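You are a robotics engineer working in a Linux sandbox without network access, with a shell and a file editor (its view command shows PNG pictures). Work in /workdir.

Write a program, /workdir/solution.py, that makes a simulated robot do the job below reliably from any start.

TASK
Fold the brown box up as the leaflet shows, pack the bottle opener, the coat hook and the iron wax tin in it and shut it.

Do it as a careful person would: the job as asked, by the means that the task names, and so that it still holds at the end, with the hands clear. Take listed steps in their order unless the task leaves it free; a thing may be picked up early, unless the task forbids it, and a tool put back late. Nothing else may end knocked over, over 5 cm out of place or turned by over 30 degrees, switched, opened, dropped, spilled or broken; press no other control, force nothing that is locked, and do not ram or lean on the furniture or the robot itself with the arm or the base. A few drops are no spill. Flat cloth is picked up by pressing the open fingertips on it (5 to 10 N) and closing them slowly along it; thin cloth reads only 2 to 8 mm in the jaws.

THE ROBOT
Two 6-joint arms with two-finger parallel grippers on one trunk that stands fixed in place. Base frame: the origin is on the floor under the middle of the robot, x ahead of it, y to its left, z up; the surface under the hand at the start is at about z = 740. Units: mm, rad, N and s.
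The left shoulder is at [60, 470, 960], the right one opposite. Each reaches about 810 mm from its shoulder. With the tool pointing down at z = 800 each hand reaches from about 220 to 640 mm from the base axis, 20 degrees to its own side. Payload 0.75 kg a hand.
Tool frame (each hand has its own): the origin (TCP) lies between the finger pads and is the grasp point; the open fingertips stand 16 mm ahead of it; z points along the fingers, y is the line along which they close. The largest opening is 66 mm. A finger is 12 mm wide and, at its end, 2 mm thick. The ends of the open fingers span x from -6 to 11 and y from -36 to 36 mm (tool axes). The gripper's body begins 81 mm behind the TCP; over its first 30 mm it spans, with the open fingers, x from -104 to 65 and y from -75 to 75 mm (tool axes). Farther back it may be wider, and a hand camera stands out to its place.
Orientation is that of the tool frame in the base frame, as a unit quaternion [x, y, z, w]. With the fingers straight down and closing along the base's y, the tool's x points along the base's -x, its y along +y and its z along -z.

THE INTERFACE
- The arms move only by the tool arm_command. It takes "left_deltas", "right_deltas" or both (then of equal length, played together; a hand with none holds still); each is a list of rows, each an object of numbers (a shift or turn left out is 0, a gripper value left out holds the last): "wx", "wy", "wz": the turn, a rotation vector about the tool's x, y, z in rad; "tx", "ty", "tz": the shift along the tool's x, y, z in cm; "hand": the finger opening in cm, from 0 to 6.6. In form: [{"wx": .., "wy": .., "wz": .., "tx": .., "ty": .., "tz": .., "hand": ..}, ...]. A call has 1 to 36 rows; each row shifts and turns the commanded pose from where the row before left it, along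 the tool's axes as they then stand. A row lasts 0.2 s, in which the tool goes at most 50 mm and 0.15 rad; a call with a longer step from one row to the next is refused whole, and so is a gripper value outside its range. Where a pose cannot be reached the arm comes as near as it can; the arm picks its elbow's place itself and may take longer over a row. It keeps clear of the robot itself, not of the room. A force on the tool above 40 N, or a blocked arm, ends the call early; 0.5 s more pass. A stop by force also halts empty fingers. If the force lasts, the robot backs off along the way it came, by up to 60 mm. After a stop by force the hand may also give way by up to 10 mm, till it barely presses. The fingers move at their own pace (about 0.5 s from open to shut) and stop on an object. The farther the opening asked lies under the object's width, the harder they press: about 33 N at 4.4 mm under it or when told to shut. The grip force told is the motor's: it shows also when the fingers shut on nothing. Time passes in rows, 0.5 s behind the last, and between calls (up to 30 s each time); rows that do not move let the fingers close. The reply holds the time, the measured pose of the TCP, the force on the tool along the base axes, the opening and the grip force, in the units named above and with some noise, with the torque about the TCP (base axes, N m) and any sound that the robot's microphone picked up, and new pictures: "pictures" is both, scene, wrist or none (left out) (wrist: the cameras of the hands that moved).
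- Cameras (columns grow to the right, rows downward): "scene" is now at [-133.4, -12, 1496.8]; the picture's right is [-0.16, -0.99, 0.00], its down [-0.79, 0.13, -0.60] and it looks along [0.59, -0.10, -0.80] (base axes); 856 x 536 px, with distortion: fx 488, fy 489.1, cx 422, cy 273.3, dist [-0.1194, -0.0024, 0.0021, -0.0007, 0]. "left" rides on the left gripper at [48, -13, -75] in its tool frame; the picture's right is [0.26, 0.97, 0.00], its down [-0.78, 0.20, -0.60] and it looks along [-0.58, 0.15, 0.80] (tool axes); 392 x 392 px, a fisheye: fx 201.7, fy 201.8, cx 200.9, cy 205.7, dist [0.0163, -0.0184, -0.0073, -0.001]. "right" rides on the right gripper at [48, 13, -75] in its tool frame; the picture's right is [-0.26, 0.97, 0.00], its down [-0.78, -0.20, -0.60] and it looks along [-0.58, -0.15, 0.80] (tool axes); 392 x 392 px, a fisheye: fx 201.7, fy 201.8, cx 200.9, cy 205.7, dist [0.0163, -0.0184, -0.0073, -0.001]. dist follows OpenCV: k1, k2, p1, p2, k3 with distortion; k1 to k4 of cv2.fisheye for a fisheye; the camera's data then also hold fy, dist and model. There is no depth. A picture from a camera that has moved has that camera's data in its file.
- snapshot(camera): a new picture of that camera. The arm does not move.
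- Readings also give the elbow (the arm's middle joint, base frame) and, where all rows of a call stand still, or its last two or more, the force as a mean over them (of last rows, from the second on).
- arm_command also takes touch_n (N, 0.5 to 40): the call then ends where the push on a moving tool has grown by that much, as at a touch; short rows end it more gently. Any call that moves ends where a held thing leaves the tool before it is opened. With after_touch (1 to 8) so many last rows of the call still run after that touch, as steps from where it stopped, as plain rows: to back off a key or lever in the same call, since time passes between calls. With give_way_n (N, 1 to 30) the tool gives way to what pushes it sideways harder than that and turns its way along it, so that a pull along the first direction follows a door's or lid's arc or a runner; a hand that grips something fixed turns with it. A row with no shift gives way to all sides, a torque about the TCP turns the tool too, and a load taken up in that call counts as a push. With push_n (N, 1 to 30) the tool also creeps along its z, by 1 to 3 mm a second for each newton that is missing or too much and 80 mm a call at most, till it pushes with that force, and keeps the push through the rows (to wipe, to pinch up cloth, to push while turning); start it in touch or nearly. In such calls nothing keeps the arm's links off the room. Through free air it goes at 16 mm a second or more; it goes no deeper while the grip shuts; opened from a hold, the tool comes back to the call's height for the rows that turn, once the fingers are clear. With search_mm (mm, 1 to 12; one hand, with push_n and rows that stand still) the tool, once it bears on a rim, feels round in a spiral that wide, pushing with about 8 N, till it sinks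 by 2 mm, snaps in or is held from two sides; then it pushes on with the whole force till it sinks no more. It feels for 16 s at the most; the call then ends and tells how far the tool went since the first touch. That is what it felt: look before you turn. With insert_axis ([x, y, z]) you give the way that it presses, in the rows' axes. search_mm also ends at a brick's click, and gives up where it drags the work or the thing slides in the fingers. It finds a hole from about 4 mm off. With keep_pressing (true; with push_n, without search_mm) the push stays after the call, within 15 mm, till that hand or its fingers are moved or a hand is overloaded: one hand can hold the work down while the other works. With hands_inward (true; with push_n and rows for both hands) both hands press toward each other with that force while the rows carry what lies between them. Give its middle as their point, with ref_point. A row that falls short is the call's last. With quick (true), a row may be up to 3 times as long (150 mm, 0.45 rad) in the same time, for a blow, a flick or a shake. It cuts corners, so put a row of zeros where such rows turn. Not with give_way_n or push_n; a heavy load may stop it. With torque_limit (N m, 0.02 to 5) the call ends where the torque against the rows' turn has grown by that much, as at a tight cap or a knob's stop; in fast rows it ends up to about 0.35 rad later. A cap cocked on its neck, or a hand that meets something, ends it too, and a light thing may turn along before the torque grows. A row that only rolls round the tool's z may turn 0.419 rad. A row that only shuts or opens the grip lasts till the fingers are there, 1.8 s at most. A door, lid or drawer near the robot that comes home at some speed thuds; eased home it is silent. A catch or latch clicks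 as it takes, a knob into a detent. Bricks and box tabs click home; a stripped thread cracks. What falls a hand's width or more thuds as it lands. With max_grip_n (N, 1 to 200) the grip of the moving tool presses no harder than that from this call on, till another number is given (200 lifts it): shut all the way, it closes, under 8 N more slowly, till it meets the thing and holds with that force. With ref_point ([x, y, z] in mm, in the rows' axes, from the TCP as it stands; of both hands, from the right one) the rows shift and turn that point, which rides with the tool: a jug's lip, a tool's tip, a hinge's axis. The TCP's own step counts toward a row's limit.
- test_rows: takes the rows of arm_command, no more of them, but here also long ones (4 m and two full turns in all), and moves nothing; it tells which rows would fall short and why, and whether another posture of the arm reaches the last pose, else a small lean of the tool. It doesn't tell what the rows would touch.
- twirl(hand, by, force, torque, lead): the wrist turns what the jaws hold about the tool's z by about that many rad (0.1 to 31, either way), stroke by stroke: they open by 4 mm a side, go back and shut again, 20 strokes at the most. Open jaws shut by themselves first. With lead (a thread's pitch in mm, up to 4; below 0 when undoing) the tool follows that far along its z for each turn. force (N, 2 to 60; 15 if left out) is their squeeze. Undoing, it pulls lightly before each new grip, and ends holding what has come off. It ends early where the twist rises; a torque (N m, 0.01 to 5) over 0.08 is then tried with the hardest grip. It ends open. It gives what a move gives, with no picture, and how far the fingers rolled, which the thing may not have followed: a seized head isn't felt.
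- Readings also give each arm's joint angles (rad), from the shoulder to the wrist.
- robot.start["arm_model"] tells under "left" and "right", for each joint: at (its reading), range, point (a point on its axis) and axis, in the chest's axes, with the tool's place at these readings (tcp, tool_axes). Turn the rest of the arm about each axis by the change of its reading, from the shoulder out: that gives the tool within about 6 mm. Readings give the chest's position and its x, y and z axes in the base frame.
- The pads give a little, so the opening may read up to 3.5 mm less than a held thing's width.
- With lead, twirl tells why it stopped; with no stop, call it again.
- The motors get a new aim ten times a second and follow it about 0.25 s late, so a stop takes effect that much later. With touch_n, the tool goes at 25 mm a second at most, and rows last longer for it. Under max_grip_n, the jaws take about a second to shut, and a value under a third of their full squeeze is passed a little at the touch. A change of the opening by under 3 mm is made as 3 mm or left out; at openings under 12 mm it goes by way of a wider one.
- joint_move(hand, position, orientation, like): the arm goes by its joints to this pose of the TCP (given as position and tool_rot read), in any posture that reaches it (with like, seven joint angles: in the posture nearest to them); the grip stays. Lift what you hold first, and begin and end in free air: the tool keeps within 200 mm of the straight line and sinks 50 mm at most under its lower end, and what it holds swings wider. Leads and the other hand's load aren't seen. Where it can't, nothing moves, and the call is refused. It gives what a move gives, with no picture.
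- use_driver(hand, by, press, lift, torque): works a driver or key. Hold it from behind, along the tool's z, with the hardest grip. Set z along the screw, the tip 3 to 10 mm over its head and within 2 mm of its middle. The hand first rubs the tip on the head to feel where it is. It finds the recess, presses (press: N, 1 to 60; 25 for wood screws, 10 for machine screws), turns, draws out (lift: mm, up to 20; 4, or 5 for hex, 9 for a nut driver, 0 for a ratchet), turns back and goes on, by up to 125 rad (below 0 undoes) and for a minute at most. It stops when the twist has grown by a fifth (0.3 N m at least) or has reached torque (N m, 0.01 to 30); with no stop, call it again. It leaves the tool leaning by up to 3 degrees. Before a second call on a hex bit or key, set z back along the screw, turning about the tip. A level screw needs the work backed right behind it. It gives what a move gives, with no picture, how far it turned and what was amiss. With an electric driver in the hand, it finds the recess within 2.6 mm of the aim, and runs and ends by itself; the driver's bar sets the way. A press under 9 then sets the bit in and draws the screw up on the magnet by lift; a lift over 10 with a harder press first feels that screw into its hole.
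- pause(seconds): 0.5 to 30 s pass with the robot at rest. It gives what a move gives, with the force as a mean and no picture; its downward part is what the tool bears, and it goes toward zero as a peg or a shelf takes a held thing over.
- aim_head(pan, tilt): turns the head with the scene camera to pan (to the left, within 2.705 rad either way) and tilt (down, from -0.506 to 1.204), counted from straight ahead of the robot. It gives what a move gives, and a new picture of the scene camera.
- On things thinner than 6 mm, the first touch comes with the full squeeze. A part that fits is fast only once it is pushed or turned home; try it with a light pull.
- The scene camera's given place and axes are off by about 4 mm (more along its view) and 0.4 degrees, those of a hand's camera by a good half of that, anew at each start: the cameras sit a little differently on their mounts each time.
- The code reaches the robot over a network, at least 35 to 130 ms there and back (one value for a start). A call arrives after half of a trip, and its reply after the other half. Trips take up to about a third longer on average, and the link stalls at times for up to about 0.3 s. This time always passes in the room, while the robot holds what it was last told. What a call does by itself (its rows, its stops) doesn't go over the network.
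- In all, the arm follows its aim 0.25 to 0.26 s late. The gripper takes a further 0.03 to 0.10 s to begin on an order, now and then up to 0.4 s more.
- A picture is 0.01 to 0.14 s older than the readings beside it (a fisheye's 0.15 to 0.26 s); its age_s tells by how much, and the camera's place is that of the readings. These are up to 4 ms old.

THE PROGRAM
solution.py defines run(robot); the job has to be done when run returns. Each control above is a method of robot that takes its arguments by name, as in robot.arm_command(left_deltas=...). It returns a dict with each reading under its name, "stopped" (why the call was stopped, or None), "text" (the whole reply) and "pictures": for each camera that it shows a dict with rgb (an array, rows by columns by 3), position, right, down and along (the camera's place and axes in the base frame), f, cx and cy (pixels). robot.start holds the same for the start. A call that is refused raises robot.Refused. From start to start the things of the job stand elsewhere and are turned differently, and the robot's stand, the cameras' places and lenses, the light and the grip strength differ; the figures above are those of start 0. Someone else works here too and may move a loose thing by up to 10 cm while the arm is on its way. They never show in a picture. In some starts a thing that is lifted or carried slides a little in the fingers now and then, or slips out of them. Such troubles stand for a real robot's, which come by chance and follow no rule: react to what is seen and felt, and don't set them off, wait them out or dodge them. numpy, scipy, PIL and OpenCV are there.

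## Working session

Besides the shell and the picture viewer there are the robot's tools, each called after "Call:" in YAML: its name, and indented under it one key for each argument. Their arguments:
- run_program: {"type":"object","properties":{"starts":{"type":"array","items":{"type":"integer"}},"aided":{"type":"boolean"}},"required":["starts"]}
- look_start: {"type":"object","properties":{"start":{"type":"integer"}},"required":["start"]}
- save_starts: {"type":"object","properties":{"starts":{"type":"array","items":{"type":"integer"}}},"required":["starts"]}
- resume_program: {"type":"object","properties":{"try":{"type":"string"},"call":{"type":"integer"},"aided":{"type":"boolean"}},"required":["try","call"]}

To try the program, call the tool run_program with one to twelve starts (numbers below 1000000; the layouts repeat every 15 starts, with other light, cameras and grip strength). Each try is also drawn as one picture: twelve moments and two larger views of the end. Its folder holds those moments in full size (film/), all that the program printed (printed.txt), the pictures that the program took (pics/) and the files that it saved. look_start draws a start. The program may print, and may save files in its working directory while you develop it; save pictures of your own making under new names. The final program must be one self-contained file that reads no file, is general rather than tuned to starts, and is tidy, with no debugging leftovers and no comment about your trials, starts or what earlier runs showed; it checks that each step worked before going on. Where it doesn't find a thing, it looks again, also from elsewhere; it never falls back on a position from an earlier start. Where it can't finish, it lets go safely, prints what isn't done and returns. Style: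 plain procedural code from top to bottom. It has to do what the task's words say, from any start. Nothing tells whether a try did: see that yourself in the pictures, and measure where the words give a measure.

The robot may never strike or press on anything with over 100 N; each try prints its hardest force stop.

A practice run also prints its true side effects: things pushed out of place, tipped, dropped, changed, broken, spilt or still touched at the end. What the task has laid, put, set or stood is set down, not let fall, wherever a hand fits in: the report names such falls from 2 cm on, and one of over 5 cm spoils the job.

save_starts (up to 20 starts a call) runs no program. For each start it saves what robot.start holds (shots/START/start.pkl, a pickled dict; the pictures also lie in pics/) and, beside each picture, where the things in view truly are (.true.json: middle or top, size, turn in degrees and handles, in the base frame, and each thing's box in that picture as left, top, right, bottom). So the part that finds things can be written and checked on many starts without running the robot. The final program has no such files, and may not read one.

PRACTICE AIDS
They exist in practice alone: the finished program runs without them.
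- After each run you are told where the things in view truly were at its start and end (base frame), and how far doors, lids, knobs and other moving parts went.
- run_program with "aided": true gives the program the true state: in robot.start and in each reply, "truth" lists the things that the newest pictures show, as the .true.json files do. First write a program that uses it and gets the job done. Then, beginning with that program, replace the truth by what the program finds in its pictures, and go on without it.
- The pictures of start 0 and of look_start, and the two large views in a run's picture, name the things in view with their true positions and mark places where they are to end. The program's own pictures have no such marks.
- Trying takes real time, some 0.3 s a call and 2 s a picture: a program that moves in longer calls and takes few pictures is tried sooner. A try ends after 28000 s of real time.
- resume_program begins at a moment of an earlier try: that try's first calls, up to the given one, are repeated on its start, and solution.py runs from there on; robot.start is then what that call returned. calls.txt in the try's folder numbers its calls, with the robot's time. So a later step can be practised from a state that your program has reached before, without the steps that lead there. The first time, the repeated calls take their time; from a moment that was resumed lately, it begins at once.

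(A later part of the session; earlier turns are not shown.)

```bash
cd /workdir; sed -n 1,200p runs/029_start0/printed.txt | awk '/MARK sides/{exit} {print}' | cut -c1-110 | awk 'NR<=22 || NR>=52'
```

```text
 95l [113 10 1] e[1 -0 -0] F24 g66.1/0 box=384,101,0/-1/0
 96l [113 10 1] e[-1 -1 -0] F23 g60.2/12 box=385,101,0/-1/0
 98l [107 10 17] e[-8 1 -6] F6 g34.7/0 box=386,101,0/0/0
 100l [113 10 8] e[1 2 -1] F1 g66.1/0 box=383,101,0/-1/0
#104 seen 429 [385.4  99.2  -0.5] far:-0.3 
 108l [113 10 1] e[-0 -0 0] F25 g59.4/13 box=384,101,0/-1/0
 110l [106 10 17] e[-7 2 -6] F9 g35.0/0 box=385,101,0/-1/0
 112l [113 10 8] e[0 2 -0] F0 g66.1/0 box=381,101,1/-1/0
#116 seen 436 [383.4  98.9  -0.9] far:-0.1 
 119l [113 10 1] e[3 -1 0] F20 g66.1/0 box=381,101,0/-1/0
 120l [113 10 1] e[1 -1 0] F22 g58.0/4 box=382,101,0/-1/0
 122l [105 10 16] e[-8 2 -5] F7 g34.2/0 box=380,100,0/1/0 far=3.6
 124l [113 10 8] e[1 2 1] F2 g65.8/0 box=377,99,0/0/0
#128 seen 420 [379.5  97.7   0.6] far:3.1 
 131l [113 10 1] e[2 -1 -0] F22 g66.1/2 box=377,100,0/0/0
 132l [113 10 1] e[0 -1 -0] F23 g58.8/9 box=379,99,0/0/0
 134l [106 10 17] e[-1 2 -1] F10 g54.6/6 box=375,97,0/3/0 far=37.7
 136l [113 10 8] e[0 1 0] F2 g66.1/0 box=372,97,1/3/0 far=14.9
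#140 seen 427 [375.3  95.5   3.1] far:14.2 
 143l [112 10 1] e[0 1 0] F23 g65.5/0 box=372,97,0/3/0
 144l [112 10 1] e[-1 1 -0] F25 g58.0/9 box=375,97,0/3/0
 146l [106 10 14] e[0 2 -1] F11 g54.0/6 box=373,96,0/4/0 far=44.2
 222l [-112 13 1] e[-0 -0 -0] F21 g59.1/9 box=371,95,0/5/0
 224l [-106 10 17] e[-1 -1 -4] F4 g37.8/0 box=371,92,0/5/0 near=12.4
 226l [-113 10 8] e[-5 -2 -5] F-2 g66.1/0 box=377,91,0/5/0 far=82.7
#230 seen 335 [379.3  89.5   5.7] near:10.3 
 234l [-113 10 1] e[0 -0 0] F29 g56.3/0 box=377,90,0/5/0
 236l [-105 10 13] e[-4 0 -1] F29 g50.4/5 near=39.2
 237l [-98 10 20] e[-4 -0 -1] F35 g47.9/6 near=61.2
 238l [-94 10 16] e[-8 -1 3] F3 g43.7/5 box=382,90,0/5/0 near=57.8 stopped in row 1 (left hand): the force on 
 239l [-93 10 14] e[3 -4 10] F2 g37.2/4 box=396,85,2/4/1
 240l [-91 10 12] e[2 -5 12] F5 g33.0/7 box=398,84,0/4/0 near=61.0
 241l [-89 10 11] e[1 -5 14] F8 g31.4/9 near=61.9
 243l [-113 10 8] e[3 -5 11] F-3 g65.5/0 box=401,84,0/4/0 near=32.6
#247 seen 318 [403.4  83.1   4.1] near:30.8 
 251l [-108 10 1] e[-1 3 0] F12 g54.0/2 box=398,84,0/4/0
 252l [-108 10 1] e[-0 3 0] F12 g48.7/7 box=396,85,0/3/0
 253l [-98 10 12] e[-5 3 -2] F15 g41.2/5 box=397,84,0/3/0 near=65.1
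 254l [-91 10 17] e[-4 2 -2] F22 g35.6/0 box=400,82,0/3/0 near=89.9
 255l [-85 10 12] e[-4 1 -1] F23 g22.7/0 near=107.1
 256l [-81 10 8] e[-3 1 -0] F24 g11.2/0 box=402,82,0/3/0 near=120.7
#257 held box=403,81,0/3/0
 258l [-109 10 8] e[0 -4 9] F-3 g66.1/0 box=420,82,1/4/0 near=68.3
#262 seen 294 [422.8  80.9   4.7] near:68.0 
 266l [-87 10 1] e[-1 2 0] F15 g52.4/3 box=416,82,0/4/0
 267l [-87 10 1] e[-4 2 0] F17 g59.4/0 box=417,82,0/4/0
 268l [-82 10 14] e[-6 3 -1] F17 g57.7/0 near=73.6
 269l [-75 10 23] e[-5 2 -2] F24 g56.3/0 box=420,80,0/4/0 near=87.6
 270l [-72 10 19] e[-3 1 -2] F24 g44.2/0 near=103.8
 271l [-67 10 15] e[-4 1 -1] F24 g33.3/0 near=116.5
 272l [-63 10 11] e[-3 1 -0] F25 g23.5/0 box=421,80,0/4/0 near=133.1
 273l [-60 10 8] e[-3 -0 2] F26 g19.3/10 box=423,79,0/4/0 nbe=-16.3 nfe=-16.3 near=142.6
 274l [-58 10 7] e[-4 -0 3] F28 g18.5/9 nbe=-21.1 nfe=-21.2 near=144.3
#275 held box=424,78,0/3/0 nbe=-37.7 nfe=-37.7 near=149.2
 276l [-87 10 8] e[-1 -3 8] F-2 g65.8/0 box=434,78,0/4/0 nbe=-15.4 nfe=-15.4 near=88.3
#280 seen 285 [436.5  76.9   4.5] near:93.3 
```

```bash
cd /workdir && wc -l src/*.py dev/*.py
```

```text
   71 src/a_head.py
  218 src/b_arm.py
   84 src/c_box.py
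  151 src/d_see.py
   89 src/e_prep.py
  116 src/f_fold.py
   48 dev/base.py
   37 dev/cam.py
   94 dev/dry.py
   28 dev/e1.py
   38 dev/e2.py
   52 dev/fit0.py
   20 dev/fit1.py
   33 dev/fit2.py
   36 dev/fit3.py
    8 dev/fit4.py
   25 dev/fit5.py
   48 dev/fit6.py
   21 dev/geo.py
   21 dev/grip_view.py
   57 dev/harness.py
   35 dev/kin.py
  126 dev/lib.py
   19 dev/mont.py
   25 dev/off.py
   10 dev/plot.py
   16 dev/sysid.py
   26 dev/sysid2.py
   19 dev/t.py
   17 dev/tones.py
   11 dev/x.py
   30 dev/x_sysid.py
 1629 total
```

```bash
cd /workdir && cat src/a_head.py src/b_arm.py src/c_box.py
```

```text
"""Fold the brown mailer box as its leaflet shows, pack the three things in it and shut it.

Lengths are in mm and angles in degrees, but joint angles in rad. The box's frame has its origin on the
table under the middle of the floor; u runs along the front wall, away from the robot, and v toward the lid.
"""
from types import SimpleNamespace

import cv2
import numpy as np
from scipy.ndimage import map_coordinates
from scipy.spatial.transform import Rotation

TABLE = 740.0
CARD = 3.0
DOWN = np.diag([-1.0, 1.0, -1.0])

job = SimpleNamespace()
box = SimpleNamespace()
left = SimpleNamespace(name="left", side=1)
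right = SimpleNamespace(name="right", side=-1)


class Trouble(Exception):
    """A step did not work."""


# ---------------------------------------------------------------- geometry

def vec(*numbers):
    return np.array(numbers, float)


def spin(axis, rad):
    c, s = np.cos(rad), np.sin(rad)
    i, j = (axis + 1) % 3, (axis + 2) % 3
    turn = np.eye(3)
    turn[i, i] = turn[j, j] = c
    turn[j, i], turn[i, j] = s, -s
    return turn


def about_x(degrees):
    return spin(0, np.radians(degrees))


def about_y(degrees):
    return spin(1, np.radians(degrees))


def about_z(degrees):
    return spin(2, np.radians(degrees))


def turned(degrees):
    """The rotation with this rotation vector."""
    return cv2.Rodrigues(np.radians(np.asarray(degrees, float)))[0]


def turn_between(axes, other):
    """The rotation vector (rad) from one orientation to another, in the first one's axes."""
    return Rotation.from_matrix(axes.T @ other).as_rotvec()


def blend(axes, other, part):
    return axes @ cv2.Rodrigues(part * turn_between(axes, other))[0]


def leaning(turn, to_x=0.0, to_y=0.0):
    """Fingers down and turned about the vertical, then the hand's top leant toward y and toward x."""
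    return about_y(to_x) @ about_x(-to_y) @ about_z(turn) @ DOWN


# ---------------------------------------------------------------- the arms

ELBOW = vec(59.55, 0, 300)
UPPER_ARM, FOREARM, WRIST = np.linalg.norm(ELBOW), 300.0, 200.0
KINK = np.arctan2(ELBOW[0], ELBOW[2])
TOOL_AXES = np.array([[0.0, 0, 1], [0, 1, 0], [-1, 0, 0]])
REACH = 597.0
STIFFNESS = vec(60, 265, 227, 15, 40, 10) * 1000     # N mm / rad
OPEN = 66.0
# An arm's errors: six joint zeros, the shoulder's place and lean, its camera's place and turn.
ERROR_SPREAD = vec(1, 0.8, 0.8, 3, 3, 3, 4, 4, 3, 0.3, 0.3, 1.5, 1.5, 1.5, 0.25, 0.25, 0.25)


def press(newtons):
    return vec(0, 0, -newtons)


def shoulder(arm):
    return vec(60, 470 * arm.side, 960)


def chain(q):
    """From the shoulder: the tool's place and axes, and a point and the axis of each joint."""
    waist = spin(2, q[0])
    upper = waist @ spin(1, q[1])
    fore = upper @ spin(1, q[2] - np.pi / 2)
    rolled = fore @ spin(0, q[3])
    hand = rolled @ spin(1, q[4]) @ spin(0, q[5])
    elbow = upper @ ELBOW
    wrist = elbow + FOREARM * fore[:, 0]
    points = np.array([np.zeros(3), np.zeros(3), elbow, wrist, wrist, wrist])
    axes = np.array([waist[:, 2], waist[:, 1], waist[:, 1], fore[:, 0], rolled[:, 1], hand[:, 0]])
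    return wrist + WRIST * hand[:, 0], hand @ TOOL_AXES, points, axes


def unchain(place, axes):
    """The joint angles for a tool's pose given from the shoulder."""
    wrist = place - WRIST * axes[:, 2]
    span = min(np.linalg.norm(wrist), UPPER_ARM + FOREARM - 0.01)
    waist = np.arctan2(wrist[1], wrist[0])
    elbow = KINK + np.arccos((span ** 2 - UPPER_ARM ** 2 - FOREARM ** 2) / (2 * UPPER_ARM * FOREARM))
    lift = (np.arctan2(np.hypot(wrist[0], wrist[1]), wrist[2]) - KINK
            - np.arccos((span ** 2 + UPPER_ARM ** 2 - FOREARM ** 2) / (2 * UPPER_ARM * span)))
    m = (spin(2, waist) @ spin(1, lift + elbow - np.pi / 2)).T @ axes @ TOOL_AXES.T
    return vec(waist, lift, elbow, np.arctan2(m[1, 0], -m[2, 0]), np.arccos(np.clip(m[0, 0], -1, 1)),
               np.arctan2(m[0, 1], m[0, 2]))


def told_pose(arm, q):
    """The tool's pose as the robot reckons it."""
    place, axes = chain(q)[:2]
    return place + shoulder(arm), axes


def true_pose(arm, q):
    place, axes = chain(q + np.radians(arm.error[:6]))[:2]
    lean = turned([*arm.error[9:11], 0])
    return shoulder(arm) + arm.error[6:9] + lean @ place, lean @ axes


def joints_for(arm, place, axes):
    """The joint readings at which the tool truly has this pose, or None if the arm cannot take it."""
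    lean = turned([*arm.error[9:11], 0])
    place, axes = lean.T @ (place - shoulder(arm) - arm.error[6:9]), lean.T @ axes
    q = unchain(place, axes) - np.radians(arm.error[:6])
    if np.linalg.norm(place - WRIST * axes[:, 2]) > REACH or abs(q[3]) > 2.2 or not 0.12 < q[4] < 2.15 or abs(q[5]) > 2.98:
        return None
    return q


def read_joints(arm):
    axes = Rotation.from_quat(job.reply[arm.name + "_tool_rot"]).as_matrix()
    return unchain(job.reply[arm.name + "_position"] - shoulder(arm), axes)


def read_gap(arm):
    return job.reply[arm.name + "_finger_gap"]


def fingertip(finger, gap):
    """In the tool's frame, the inner edge of a finger's end (finger -1 or 1) or the point between them (0)."""
    return vec(2.5, finger * gap / 2, 16)


def read_tip(arm, finger):
    place, axes = true_pose(arm, read_joints(arm))
    return place + axes @ fingertip(finger, read_gap(arm))


def tip_drop(axes):
    """How far the lowest corner of a leaning finger's end lies under its middle."""
    return 5.5 * abs(axes[2, 0]) + 2 * abs(axes[2, 1])


def tip_height(arm, q, finger, gap):
    place, axes = true_pose(arm, q)
    return (place + axes @ fingertip(finger, gap))[2] - tip_drop(axes) - TABLE


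def home(arm):
    """Take the arm to its resting pose, from which its commanded pose is known."""
    place = vec(330, 400 * arm.side, 1000)
    job.reply = job.robot.joint_move(hand=arm.name, position=place.tolist(), orientation=[0, 1, 0, 0])
    arm.command = place, DOWN
    arm.q = arm.aim = unchain(place - shoulder(arm), DOWN)
    arm.way, arm.trim, arm.push = np.zeros(6), np.zeros(3), np.zeros(3)
    arm.gap = read_gap(arm)


def softness(q, way, push, tip):
    """How far beyond q the joints' command has to lie: for the arm's weight, its friction and the push."""
    place, axes, points, joint_axes = chain(q)
    torque = lambda at, force: np.cross(joint_axes, at - points) @ force
    load = (torque(place - 108 * axes[:, 2], press(1)) + torque(points[3], press(0.56))
            + torque(points[2], press(0.94)) * vec(0, 1, 0, 0, 0, 0)) / 1000
    sag = vec(0, -1.7, -1.8, 0, 1.7, 0) - vec(0, 21.4, 19.5, 88, 62, 0) * load
    play = vec(5.7, 2.5, 6.3, 2, 1.3, 5) + vec(0, 11.2, 2.9, 0, 0, 0) * np.abs(load)
    return (sag + play * way) / 1000 + torque(place + axes @ tip, push) / STIFFNESS


def rows_to(arm, q, push, tip):
    """Rows that bring the soft joints to q while the tool's point `tip` presses with the force `push`."""
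    place, axes = chain(q)[:2]
    aim = unchain(place + arm.trim, axes)
    arm.way = np.clip(arm.way + (aim - arm.aim) / 0.0007, -1, 1)
    arm.q, arm.aim, arm.push = q, aim, push
    begin, end = arm.command, told_pose(arm, aim + softness(aim, arm.way, push, tip))
    count = 1 + int(max(np.linalg.norm(end[0] - begin[0]) / 49, np.linalg.norm(turn_between(begin[1], end[1])) / 0.147))
    rows = []
    for part in np.arange(1, count + 1) / count:
        place, axes = begin[0] + part * (end[0] - begin[0]), blend(begin[1], end[1], part)
        step = *turn_between(arm.command[1], axes), *(arm.command[1].T @ (place - arm.command[0]) / 10)
        rows.append(dict(zip(("wx", "wy", "wz", "tx", "ty", "tz"), map(float, step))))
        arm.command = place, axes
    return rows


def send(arm, rows, **options):
    """Play the rows; False if the robot stopped them early."""
    for first in range(0, len(rows), 36):
        job.reply = job.robot.arm_command(**{arm.name + "_deltas": rows[first:first + 36]}, **options)
        if job.reply["stopped"] or "measured one" in job.reply["text"] or "out of reach" in job.reply["text"]:
            arm.q = arm.aim = read_joints(arm)
            arm.command, arm.push, arm.trim = told_pose(arm, arm.q), np.zeros(3), np.zeros(3)
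            return False
    return True


def learn_trim(arm):
    """After a move through free air: make up for a part of what the hand fell short."""
    short = chain(arm.q)[0] - chain(read_joints(arm))[0]
    arm.trim = arm.trim + 0.4 * np.clip(short, -3, 3)


def move(arm, *stops, finger=0, pace=10.0, **options):
    """Lead a fingertip in straight lines, `pace` mm to the row, through stops that give any of
    its place `at`, the tool's `axes`, the `gap` and the force `push`. False if stopped early."""
    place, axes = true_pose(arm, arm.q)
    now = dict(at=place + axes @ fingertip(finger, arm.gap), axes=axes, gap=arm.gap, push=arm.push)
    poses = []
    for stop in stops:
        goal = {**now, **stop}
        count = 1 + int(max(np.linalg.norm(goal["at"] - now["at"]) / pace, abs(goal["gap"] - now["gap"]) / max(pace, 3.01),
                            np.linalg.norm(turn_between(now["axes"], goal["axes"])) / min(0.125, 0.014 * pace)))
        for part in np.arange(1, count + 1) / count:
            at, gap, push = (now[key] + part * (goal[key] - now[key]) for key in ("at", "gap", "push"))
            axes = blend(now["axes"], goal["axes"], part)
            q = joints_for(arm, at - axes @ fingertip(finger, gap), axes)
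            if q is None:
                raise Trouble(f"the {arm.name} hand cannot reach {at.round()}")
            poses.append((q, push, gap))
        now = goal
    rows, sent_gap = [], arm.gap
    for index, (q, push, gap) in enumerate(poses):
        rows += rows_to(arm, q, push, fingertip(finger, gap))
        if gap != sent_gap and (abs(gap - now["gap"]) >= 3 and abs(gap - sent_gap) >= 3 or gap == now["gap"]):
            rows[-1]["hand"], sent_gap = float(gap) / 10, gap
    arm.gap = now["gap"]
    return send(arm, rows, **options)


def swing(arm, at, axes, gap=None, finger=0):
    """Go through free air by the joints."""
    gap = arm.gap if gap is None else gap
    begin, end = arm.q, joints_for(arm, at - axes @ fingertip(finger, gap), axes)
    if end is None:
        raise Trouble(f"the {arm.name} hand cannot reach {at.round()}")
    poses = [chain(begin + part * (end - begin))[:2] for part in np.linspace(0, 1, 11)]
    count = 1 + int(10 * max(max(np.linalg.norm(b[0] - a[0]) / 42, np.linalg.norm(turn_between(a[1], b[1])) / 0.135)
                             for a, b in zip(poses, poses[1:])))
    rows = []
    for part in [*np.arange(1, count) / count, 1 - 0.3 / count, 1]:
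        rows += rows_to(arm, begin + part * (end - begin), np.zeros(3), np.zeros(3))
    if gap != arm.gap:
        rows[0]["hand"], arm.gap = float(gap) / 10, gap
    if not send(arm, rows):
        raise Trouble(f"the {arm.name} arm was stopped on its way")
    learn_trim(arm)


def least_lean(arm, poses, least=0):
    """The least lean toward the arm's own side at which it reaches all of poses(lean), each (fingertips' place, axes)."""
    for lean in range(least, 42, 2):
        if all(joints_for(arm, at - axes @ fingertip(0, 0) + vec(3, -5 * arm.side, 0), axes) is not None
               for at, axes in poses(lean * arm.side)):
            return lean * arm.side
    raise Trouble(f"the box is out of the {arm.name} hand's reach")


def rise(arm, by, **stop):
    place, axes = true_pose(arm, arm.q)
    move(arm, dict(at=place + axes @ fingertip(0, 0) - by * axes[:, 2], push=np.zeros(3), **stop), pace=30)


def park(arm):
    swing(arm, vec(330, 400 * arm.side, 984), DOWN, OPEN)


# ---------------------------------------------------------------- the box

HALF_LENGTH, HALF_WIDTH, WALL = 91.5, 76.6, 49.0
EAR_CREASE, WING_CREASE = 73.3, 87.0
LID_CREASE, FLAP_CREASE, TOP_CREASE, INNER_CREASE = 125.5, 268.5, -125.6, -132.4
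SIDE_END, INNER_END, WING_END, FLAP_END = 140.0, -177.7, 126.8, 307.7


def make_panels():
    """For each panel: its parent, a point on its crease and the way across it, and its outline on the flat blank."""
    def both_halves(points):
        return points + [(-u, v) for u, v in points[::-1]]

    panels = {
        "floor": (None, None, None, both_halves([(HALF_LENGTH, -HALF_WIDTH), (HALF_LENGTH, HALF_WIDTH)])),
        "front": ("floor", (0, -HALF_WIDTH), (0, -1), both_halves([(HALF_LENGTH, TOP_CREASE), (HALF_LENGTH, -HALF_WIDTH)])),
        "top": ("front", (0, TOP_CREASE), (0, -1), both_halves([(88, INNER_CREASE), (88, TOP_CREASE)])),
        "inner": ("top", (0, INNER_CREASE), (0, -1),
                  both_halves([(31.5, INNER_END), (33, -180.5), (67, -180.5), (68.5, INNER_END), (86, INNER_END), (88, INNER_CREASE)])),
        "back": ("floor", (0, HALF_WIDTH), (0, 1), both_halves([(HALF_LENGTH, HALF_WIDTH), (HALF_LENGTH, LID_CREASE)])),
        "lid": ("back", (0, LID_CREASE), (0, 1), both_halves([(WING_CREASE, LID_CREASE), (WING_CREASE, FLAP_CREASE)])),
        "flap": ("lid", (0, FLAP_CREASE), (0, 1), both_halves([(81, FLAP_CREASE), (70, FLAP_END)])),
    }
    for name, s in (("near", -1), ("far", 1)):
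        side = [(HALF_LENGTH, -EAR_CREASE), (SIDE_END, -EAR_CREASE), (SIDE_END, EAR_CREASE), (HALF_LENGTH, EAR_CREASE)]
        ear = [(94.7, EAR_CREASE), (137.8, EAR_CREASE), (137.8, 110.5), (127.3, 130.3), (94.7, 130.3)]
        wing = [(WING_CREASE, 130), (105, 141.7), (118, 158.5), (WING_END, 177), (WING_END, 246.7), (WING_CREASE, 260)]
        panels[name] = "floor", (s * HALF_LENGTH, 0), (s, 0), [(s * u, v) for u, v in side]
        panels[name + " wing"] = "lid", (s * WING_CREASE, 0), (s, 0), [(s * u, v) for u, v in wing]
        for end, t in (("front", -1), ("back", 1)):
            panels[f"{name} {end} ear"] = name, (0, t * EAR_CREASE), (0, t), [(s * u, t * v) for u, v in ear]
    return panels


def make_rims():
    """Points along the panels' outlines: the panel's number, the point, the way along, and whether it is a corner."""
    rows = []
    for number, (*_, outline) in enumerate(PANELS.values()):
        corners = np.array(outline, float)
        for a, b in zip(corners, np.roll(corners, -1, 0)):
            length = np.linalg.norm(b - a)
            for s in [0, *np.linspace(3, length - 3, max(0, int(length / 4) - 1))]:
                rows.append((number, *(a + (b - a) * s / length), *((b - a) / length), s == 0))
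    rows = np.array(rows)
    return rows[:, 0].astype(int), rows[:, 1:3], rows[:, 3:5], rows[:, 5] > 0


PANELS = make_panels()
NUMBER = {name: number for number, name in enumerate(PANELS)}
RIM_PANEL, RIM_POINT, RIM_WAY, RIM_CORNER = make_rims()


def panel_frames(folds):
    """Axes and origins that take the flat blank's points to where its panels stand."""
    axes, origins = [about_z(box.pose[2])], [vec(box.pose[0], box.pose[1], TABLE)]
    for (parent, crease, across, _), fold in zip(list(PANELS.values())[1:], folds[1:]):
        pivot, turn = vec(*crease, CARD / 2), turned(fold * vec(across[1], -across[0], 0))
        origins.append(origins[NUMBER[parent]] + axes[NUMBER[parent]] @ (pivot - turn @ pivot))
        axes.append(axes[NUMBER[parent]] @ turn)
    return np.array(axes), np.array(origins)


def rim_points():
    """The outlines' points on the card's outer and inner face, and their ways, in the base frame."""
    axes, origins = panel_frames(box.folds)
    axes = axes[RIM_PANEL]
    outer = origins[RIM_PANEL] + np.einsum("nij,nj->ni", axes[:, :, :2], RIM_POINT)
    return np.stack([outer, outer + CARD * axes[:, :, 2]]), np.einsum("nij,nj->ni", axes[:, :, :2], RIM_WAY)


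def on_box(u, v, z):
    return vec(box.pose[0], box.pose[1], TABLE) + about_z(box.pose[2]) @ vec(u, v, z)


def box_axes(turn, to_u=0.0, to_v=0.0):
    return about_z(box.pose[2]) @ leaning(turn, to_u, to_v)



def on_panel(name, u, v, off, folds):
    """Where a point of the flat blank lies, `off` mm off the card's outer face, with these creases folded anew."""
    axes, origins = panel_frames([folds.get(panel, fold) for panel, fold in zip(PANELS, box.folds)])
    return origins[NUMBER[name]] + axes[NUMBER[name]] @ vec(u, v, -off)
```

```bash
cd /workdir && cat src/d_see.py src/e_prep.py src/f_fold.py
```

```text
# ---------------------------------------------------------------- seeing

SCENE_SPREAD = vec(5, 5, 8, 0.5, 0.5, 0.5)


def make_view(picture, arm=None):
    """A picture with its camera, and maps of where it shows card and where the blue table."""
    smooth = cv2.GaussianBlur(picture["rgb"].astype(np.float32), (0, 0), 0.6)
    tone = (smooth[..., 0] - smooth[..., 2]) / (smooth[..., 0] + smooth[..., 2] + 20)
    bright = smooth.mean(2)
    return SimpleNamespace(
        arm=arm, q=read_joints(arm) if arm else None, rgb=smooth, tone=tone, bright=bright, card=(tone > 0.06) & (bright > 50),
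        table=tone < -0.06 + 0.085 * np.clip((bright - 70) / 70, 0, 1),
        place=np.array(picture["position"], float), axes=np.array([picture[k] for k in ("right", "down", "along")], float).T,
        focal=vec(picture["f"], picture["fy"]), middle=vec(picture["cx"], picture["cy"]), lens=picture["dist"])


def look(*arms):
    """Views from the head and from these hands, once they are at rest."""
    job.reply = job.robot.pause(seconds=0.5)
    return [make_view(job.robot.snapshot(camera=name)["pictures"][name], arm)
            for name, arm in [("scene", None)] + [(arm.name, arm) for arm in arms]]


def camera(view):
    """Where the view's camera truly was."""
    place, axes, error = view.place, view.axes, job.scene_error
    if view.arm:
        (told_place, told_axes), (tool_place, tool_axes) = told_pose(view.arm, view.q), true_pose(view.arm, view.q)
        turn = tool_axes @ told_axes.T
        place, axes, error = tool_place + turn @ (place - told_place), turn @ axes, view.arm.error[11:]
    return place + axes @ error[:3], axes @ turned(error[3:])


def project(view, points):
    place, axes = camera(view)
    local, k = (points - place) @ axes, view.lens
    if view.arm:
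        radius = np.linalg.norm(local[..., :2], axis=-1, keepdims=True) + 1e-9
        angle = np.minimum(np.arctan2(radius, local[..., 2:]), 1.3)
        flat = local[..., :2] / radius * angle * np.polyval([k[3], k[2], k[1], k[0], 1], angle ** 2)
    else:
        x, y = local[..., 0] / local[..., 2], local[..., 1] / local[..., 2]
        r2 = np.minimum(x * x + y * y, 2.0)
        gain = np.polyval([k[4], k[1], k[0], 1], r2)
        flat = np.stack([x * gain + 2 * k[2] * x * y + k[3] * (r2 + 2 * x * x),
                         y * gain + 2 * k[3] * x * y + k[2] * (r2 + 2 * y * y)], -1)
    return flat * view.focal + view.middle


def sample(image, pixels, order=0):
    return map_coordinates(image.astype(np.float32, copy=False), [pixels[..., 1], pixels[..., 0]], order=order)


def silhouette(view, pixels):
    """The part of the picture that the box should cover, from its outlines' pixels."""
    mask = np.zeros(view.tone.shape, np.uint8)
    for number in range(len(PANELS)):
        outer, inner = np.round(16 * pixels[:, RIM_PANEL == number]).astype(np.int32)
        for face in (outer, inner, (outer + inner) // 2):
            cv2.fillPoly(mask, [face.copy()], 1, shift=4)
    return mask


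def match_rims(view, reach):
    """Where the box's silhouette meets the table, within `reach` pixels of where it should:
    the outline's points (face and number), the pixels found and the ways out of the box."""
    points, ways = rim_points()
    pixels = project(view, points)
    along = project(view, points[0] + ways) - pixels[0]
    out = along[:, ::-1] * vec(1, -1) / (np.linalg.norm(along, axis=1, keepdims=True) + 1e-9)
    mask, middle = silhouette(view, pixels), pixels.mean(0)
    clear = 2.5 + np.abs(((pixels[1] - middle) * out).sum(1, keepdims=True))
    ahead, behind = sample(mask, middle + clear * out), sample(mask, middle - clear * out)
    number = np.nonzero((ahead != behind) & ~RIM_CORNER & (np.linalg.norm(along, axis=1) > 0.15))[0]
    out = (out * (behind - ahead)[:, None])[number]
    face = (((pixels[1] - pixels[0])[number] * out).sum(1) > 0).astype(int)
    steps = np.arange(-reach - 3, reach + 3.1, 0.5)
    line = pixels[face, number][:, None] + steps[:, None] * out[:, None]
    tone = sample(view.tone, line, 1)
    fall, steps = tone[:, 4:-6] - tone[:, 6:-4], steps[5:-5]
    edge = (tone[:, :-10] > 0.05) & (tone[:, :-10] - tone[:, 10:] > 0.09) & (sample(view.table, line[:, 10:]) > 0)
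    best = np.argmax(edge * fall * (1 - 0.5 * np.abs(steps) / (reach + 1)), 1)
    rows = np.nonzero((best > 0) & (best < len(steps) - 1))[0]
    before, peak, after = (fall[rows, best[rows] + k] for k in (-1, 0, 1))
    shift = steps[best[rows]] + 0.5 * np.clip(0.5 * (before - after) / np.minimum(before - 2 * peak + after, -1e-6), -1, 1)
    return (face[rows], number[rows]), pixels[face, number][rows] + shift[:, None] * out[rows], out[rows]


def fit(views, unknowns, reaches, touches=()):
    """Adjust the unknowns, each (array, index, spread), till the box's silhouette fits the views and the
    touches, each (arm, joints, finger, gap), lie on the card. Gives the number of outline points that fit."""
    spread = vec(*(unknown[2] for unknown in unknowns))
    change = np.zeros(len(unknowns))

    def misses():
        points = rim_points()[0]
        return np.concatenate([[tip_height(*touch) - CARD for touch in touches]] +
                              [((project(view, points[which]) - found) * out).sum(1)
                               for view, (which, found, out) in zip(views, matches)])

    for reach in reaches:
        matches = [match_rims(view, reach) for view in views]
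        miss, slopes = misses(), []
        for array, index, _ in unknowns:
            array[index] += 0.01
            slopes.append((misses() - miss) / 0.01)
            array[index] -= 0.01
        slopes, step, scale = np.array(slopes), np.zeros(len(unknowns)), 0.2 + 0.15 * reach
        for _ in range(4):
            weight = 1 / (scale ** 2 + (miss + step @ slopes) ** 2) / 6
            weight[:len(touches)] = 8
            weighted = slopes * weight
            step = -np.linalg.solve(weighted @ slopes.T + np.diag(spread ** -2), weighted @ miss + change / spread ** 2)
        change += step
        for (array, index, _), by in zip(unknowns, step):
            array[index] += by
    return int((np.abs(misses()) < 0.8).sum())


def unknown(array, spreads):
    return [(array, index, spread) for index, spread in enumerate(spreads)]


def from_above(view, image, step, height=TABLE):
    """The picture laid on a level plane, with rows along x and columns along y, and each cell's place."""
    x, y = np.meshgrid(np.arange(60, 820, step), np.arange(-560, 700, step), indexing="ij")
    places = np.stack([x, y, np.full(x.shape, height)], -1)
    return sample(image, project(view, places), 1), places


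def find_blank(view):
    """Lay the flat blank's shape on the scene picture, and give the share of it that shows card."""
    step, size = 4.0, 81
    likeness, places = from_above(view, view.card.astype(np.float32) - view.table, step, TABLE + CARD)
    likeness = cv2.copyMakeBorder(likeness, size, size, size, size, cv2.BORDER_CONSTANT)
    best = -np.inf
    for turn in range(-90, 91, 3):
        shape = np.zeros((2 * size + 1, 2 * size + 1), np.uint8)
        for *_, outline in PANELS.values():
            corners = np.array(outline) @ about_z(turn)[:2, :2].T / step + size
            cv2.fillPoly(shape, [np.round(corners[:, ::-1]).astype(np.int32, order="C")], 1)
        margin = cv2.dilate(shape, np.ones((9, 9), np.uint8)) - shape
        score = cv2.matchTemplate(likeness, shape.astype(np.float32) - margin, cv2.TM_CCORR) / (shape.sum() + margin.sum())
        cell = np.unravel_index(score.argmax(), score.shape)
        if score[cell] > best:
            best, box.pose = score[cell], vec(*places[cell][:2], turn)
    fit([view], unknown(box.pose, (10, 10, 5)), (8, 5, 4))
    return best


# ---------------------------------------------------------------- getting ready

# Poses over the blank for the left hand (mirrored for the right): x, y, height, turn, lean toward x and y.
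SURVEY = [(340, 160, 120, 80, 0, 8), (400, 110, 100, 20, -18, 20), (330, 40, 80, -40, 15, 10), (400, 200, 90, -90, 12, -10),
          (390, 60, 120, -140, -15, 26), (350, 130, 70, -190, 0, 0), (420, 150, 60, -100, -25, 6)]


def touch_card(arm, at, axes, finger):
    """Feel for the card with one fingertip."""
    swing(arm, at + vec(0, 0, 40), axes, OPEN, finger)
    move(arm, dict(at=at + vec(0, 0, 12)), finger=finger)
    learn_trim(arm)
    for height in range(8, -14, -2):
        move(arm, dict(at=at + vec(0, 0, height)), finger=finger, pace=1.5)
        if read_tip(arm, finger)[2] - at[2] - height > 3:
            touch = arm, read_joints(arm), finger, read_gap(arm)
            rise(arm, 50)
            return touch
    raise Trouble(f"the {arm.name} hand does not feel the blank")


def survey(arm):
    """Learn where the hand truly is, from its camera's views of the flat blank and a touch."""
    views = look()
    for x, y, height, turn, to_x, to_y in SURVEY:
        at = vec(x, y if arm is left else 90 - 0.7 * y, TABLE + height)
        pose = lambda lean: [(at, leaning(turn * arm.side, to_x, lean))]
        swing(arm, *pose(least_lean(arm, pose, to_y))[0], OPEN)
        job.reply = job.robot.pause(seconds=0.5)
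        views.append(make_view(job.robot.snapshot(camera=arm.name)["pictures"][arm.name], arm))
    rise(arm, 40)
    unknowns = unknown(arm.error, ERROR_SPREAD)
    if arm is left:
        unknowns += unknown(box.pose, (10, 10, 3)) + unknown(job.scene_error, SCENE_SPREAD)
    before = [array[index] for array, index, _ in unknowns]
    fit(views, unknowns, (30, 30, 22, 15, 10, 6, 4, 3, 2))
    at = on_box(-50, 50 * arm.side, CARD)
    pose = lambda lean: [(at, box_axes(-90 * arm.side, 8, lean))]
    touch = touch_card(arm, *pose(least_lean(arm, pose))[0], arm.side)
    dev("touch", tip_height(*touch), arm.error, box.pose)
    count = fit(views, unknowns, (4, 3, 2, 2), [touch])
    dev("touch", tip_height(*touch), arm.error, box.pose, count)
    keep("survey_" + arm.name, (views, touch))
    park(arm)


def scan_fold(views, name, angles):
    """Take the angle of a crease at which the box's silhouette covers the most card and the least table."""
    scores = []
    for angle in angles:
        box.folds[NUMBER[name]] = angle
        points = rim_points()[0]
        masks = [silhouette(view, project(view, points)) > 0 for view in views]
        scores.append(sum(view.card[mask].sum() - view.table[mask].sum() for view, mask in zip(views, masks)))
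    box.folds[NUMBER[name]] = angles[np.argmax(scores)]


def relocate(*arms, folds=(), reaches=(14, 9, 6, 4, 3, 2)):
    """Measure anew where the box stands and how far the named creases are folded."""
    views = look(*arms)
    count = fit(views, unknown(box.pose, (10, 10, 5)), reaches)
    if folds:
        for name in folds:
            scan_fold(views, name, np.arange(0, 121, 4))
        count = fit(views, unknown(box.pose, (5, 5, 3)) + [(box.folds, NUMBER[name], 5) for name in folds], (5, 4, 3, 2))
    dev("seen", count, box.pose, *(f"{name}:{box.folds[NUMBER[name]]:.1f}" for name in folds))
    keep("seen", (views, box.pose, box.folds))
    return views


def slide_box(arm, goals, u=0.0, v=0.0):
    """Press both fingertips on the floor and slide the box through these poses."""
    poses = [box.pose.copy(), *goals]

    def stops(lean):
        return [(vec(x, y, TABLE) + about_z(turn) @ vec(u, v, CARD), about_z(turn) @ leaning(-90 * arm.side, 0, lean)) for x, y, turn in poses]

    way = stops(least_lean(arm, stops))
    up = vec(0, 0, tip_drop(way[0][1]))
    swing(arm, way[0][0] + vec(0, 0, 80), way[0][1], OPEN)
    move(arm, dict(at=way[0][0] + vec(0, 0, 12)), pace=20)
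    learn_trim(arm)
    move(arm, dict(at=way[0][0] + up), dict(push=press(8)), pace=4)
    move(arm, *(dict(at=at + up, axes=axes) for at, axes in way[1:]), pace=6)
    move(arm, dict(push=press(0)))
    rise(arm, 80)
    box.pose = goals[-1].copy()



# ---------------------------------------------------------------- folding

def fold_of(name):
    return box.folds[NUMBER[name]]


def curl(arm, name, along, inset, span, roll, shut):
    """Pin the flat card `inset` mm inside a crease with one finger, take the edge beyond the crease with the
    other one and roll the hand. With `shut`, go on to squeeze the panel over. Gives the fingers' last gap."""
    _, crease, (du, dv), _ = PANELS[name]
    pin, turn = -(du + dv), -90 * abs(du)
    at = on_box(crease[0] - inset * du + along * abs(dv), crease[1] - inset * dv + along * abs(du), CARD)

    def rolled(angle, lean):
        return box_axes(turn, -angle * du - lean * abs(dv), -angle * dv + lean * abs(du))

    lean = least_lean(arm, lambda lean: [(at - rolled(angle, lean) @ vec(0, 33 * pin, 0), rolled(angle, lean)) for angle in (-3, roll)])
    at[2] += 5.5 * np.sin(np.radians(abs(lean)))
    swing(arm, at + vec(0, 0, 85), rolled(-3, lean), OPEN, pin)
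    move(arm, dict(at=at + vec(0, 0, 8)), finger=pin, pace=20)
    learn_trim(arm)
    move(arm, dict(at=at), dict(push=press(18)), finger=pin, pace=4)
    send(arm, [dict(hand=(span - 4) / 10), {}, {}], max_grip_n=16)
    send(arm, [dict(hand=(inset + 22) / 10)], max_grip_n=8)
    for angle in (roll / 2, roll) if shut else (roll,):
        arm.gap = read_gap(arm)
        move(arm, dict(at=at, axes=rolled(angle, lean)), finger=pin, pace=6)
    while shut and read_gap(arm) > 12:
        before = arm.gap = read_gap(arm)
        move(arm, dict(at=at, gap=before - 9), finger=pin, max_grip_n=12)
        if read_gap(arm) > before - 2:
            break
    job.reply = job.robot.pause(seconds=8 if shut else 0.5)
    dev("held")
    gap = arm.gap = read_gap(arm)
    move(arm, dict(at=at, push=press(3)), dict(gap=OPEN), dict(axes=rolled(0, lean), at=at + vec(0, 0, 5), push=press(0)), finger=pin, pace=8)
    rise(arm, 90)
    return gap


def fold_over(name, along, length, goal):
    """Curl a panel in strokes till it stays folded by `goal` degrees."""
    for _ in range(9):
        fold = fold_of(name)
        if fold >= goal:
            return
        inset = min(60 - length * np.cos(np.radians(max(fold - 6, 0))), 45)
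        curl(left, name, along, inset, inset + length * np.cos(np.radians(fold)), 28 if fold < 4 else 43, fold >= 4)
        relocate(left, folds=[name])
    raise Trouble(f"the {name} panel does not stay folded")


def hold_down(arm, u, v, turn, least):
    """Press both fingertips on card that lies flat."""
    at = on_box(u, v, CARD)
    pose = lambda lean: [(at, box_axes(turn, 0, lean))]
    axes = pose(least_lean(arm, pose, least))[0][1]
    at[2] += tip_drop(axes)
    swing(arm, at + vec(0, 0, 90), axes, OPEN)
    move(arm, dict(at=at + vec(0, 0, 12)), pace=20)
    learn_trim(arm)
    move(arm, dict(at=at), dict(push=press(20)), pace=4)


def let_up(arm):
    move(arm, dict(push=press(0)))
    rise(arm, 100)


def fold_ear(arm, s, t):
    """Sweep an ear in with the shut fingers, far beyond square, and wait till it has set."""
    name = f"{'far' if s > 0 else 'near'} {'back' if t > 0 else 'front'} ear"

    def poses(lean):
        return [(on_panel(name, s * (HALF_LENGTH + 19), t * (EAR_CREASE + 42), off, {name: angle}),
                 box_axes(90 * t, -s * np.interp(angle, (60, 140), (0, 20)), lean))
                for angle, off in [(0, 24)] + [(angle, 3) for angle in range(0, 166, 15)]]

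    way = [dict(at=at, axes=axes) for at, axes in poses(least_lean(arm, poses, 16))]
    swing(arm, way[0]["at"] + vec(0, 0, 70), way[0]["axes"], 0.0)
    move(arm, way[0], pace=20)
    learn_trim(arm)
    move(arm, *way[1:], pace=8)
    job.reply = job.robot.pause(seconds=8)
    dev("held")
    move(arm, *way[:5:-1], dict(at=way[6]["at"] + vec(0, 0, 70)), pace=12)
    box.folds[NUMBER[name]] = 93


def chain_at(front, rolled):
    return {"front": front, "top": rolled / 2, "inner": rolled / 2}


def raise_front(arm, u):
    """Lift the front wall by the raised end of the inner wall, with the pad of the outer finger."""
    def poses(lean):
        axes = box_axes(0, -10, lean)
        ends = [on_panel("inner", u, INNER_END, 0, chain_at(*folds)) for folds in ((0, 14), (10, 30), (25, 45), (45, 60), (65, 70), (85, 75))]
        under = 9 * axes[:, 2]
        first = on_box(u, INNER_END - 8, 3)
        return [(at, axes) for at in [first, first + (on_box(0, 12, 0) - on_box(0, 0, 0))] + [end + under for end in ends[1:]]]

    way = [dict(at=at, axes=axes) for at, axes in poses(least_lean(arm, lambda lean: [(at + 15 * axes[:, 1], axes) for at, axes in poses(lean)], 20))]
    swing(arm, way[0]["at"] + vec(0, 0, 70), way[0]["axes"], 30.0, -1)
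    move(arm, dict(at=way[0]["at"] + vec(0, 0, 10)), finger=-1, pace=20)
    learn_trim(arm)
    move(arm, *way[:2], finger=-1, pace=4)
    for stop in way[2:]:
        move(arm, stop, finger=-1, pace=6)
    job.reply = job.robot.pause(seconds=8)
    dev("held")
    move(arm, dict(at=on_box(u, -125, 112)), dict(at=on_box(u, -140, 125)), finger=-1, pace=10)
    for name, fold in chain_at(50, 35).items():
        box.folds[NUMBER[name]] = fold
```

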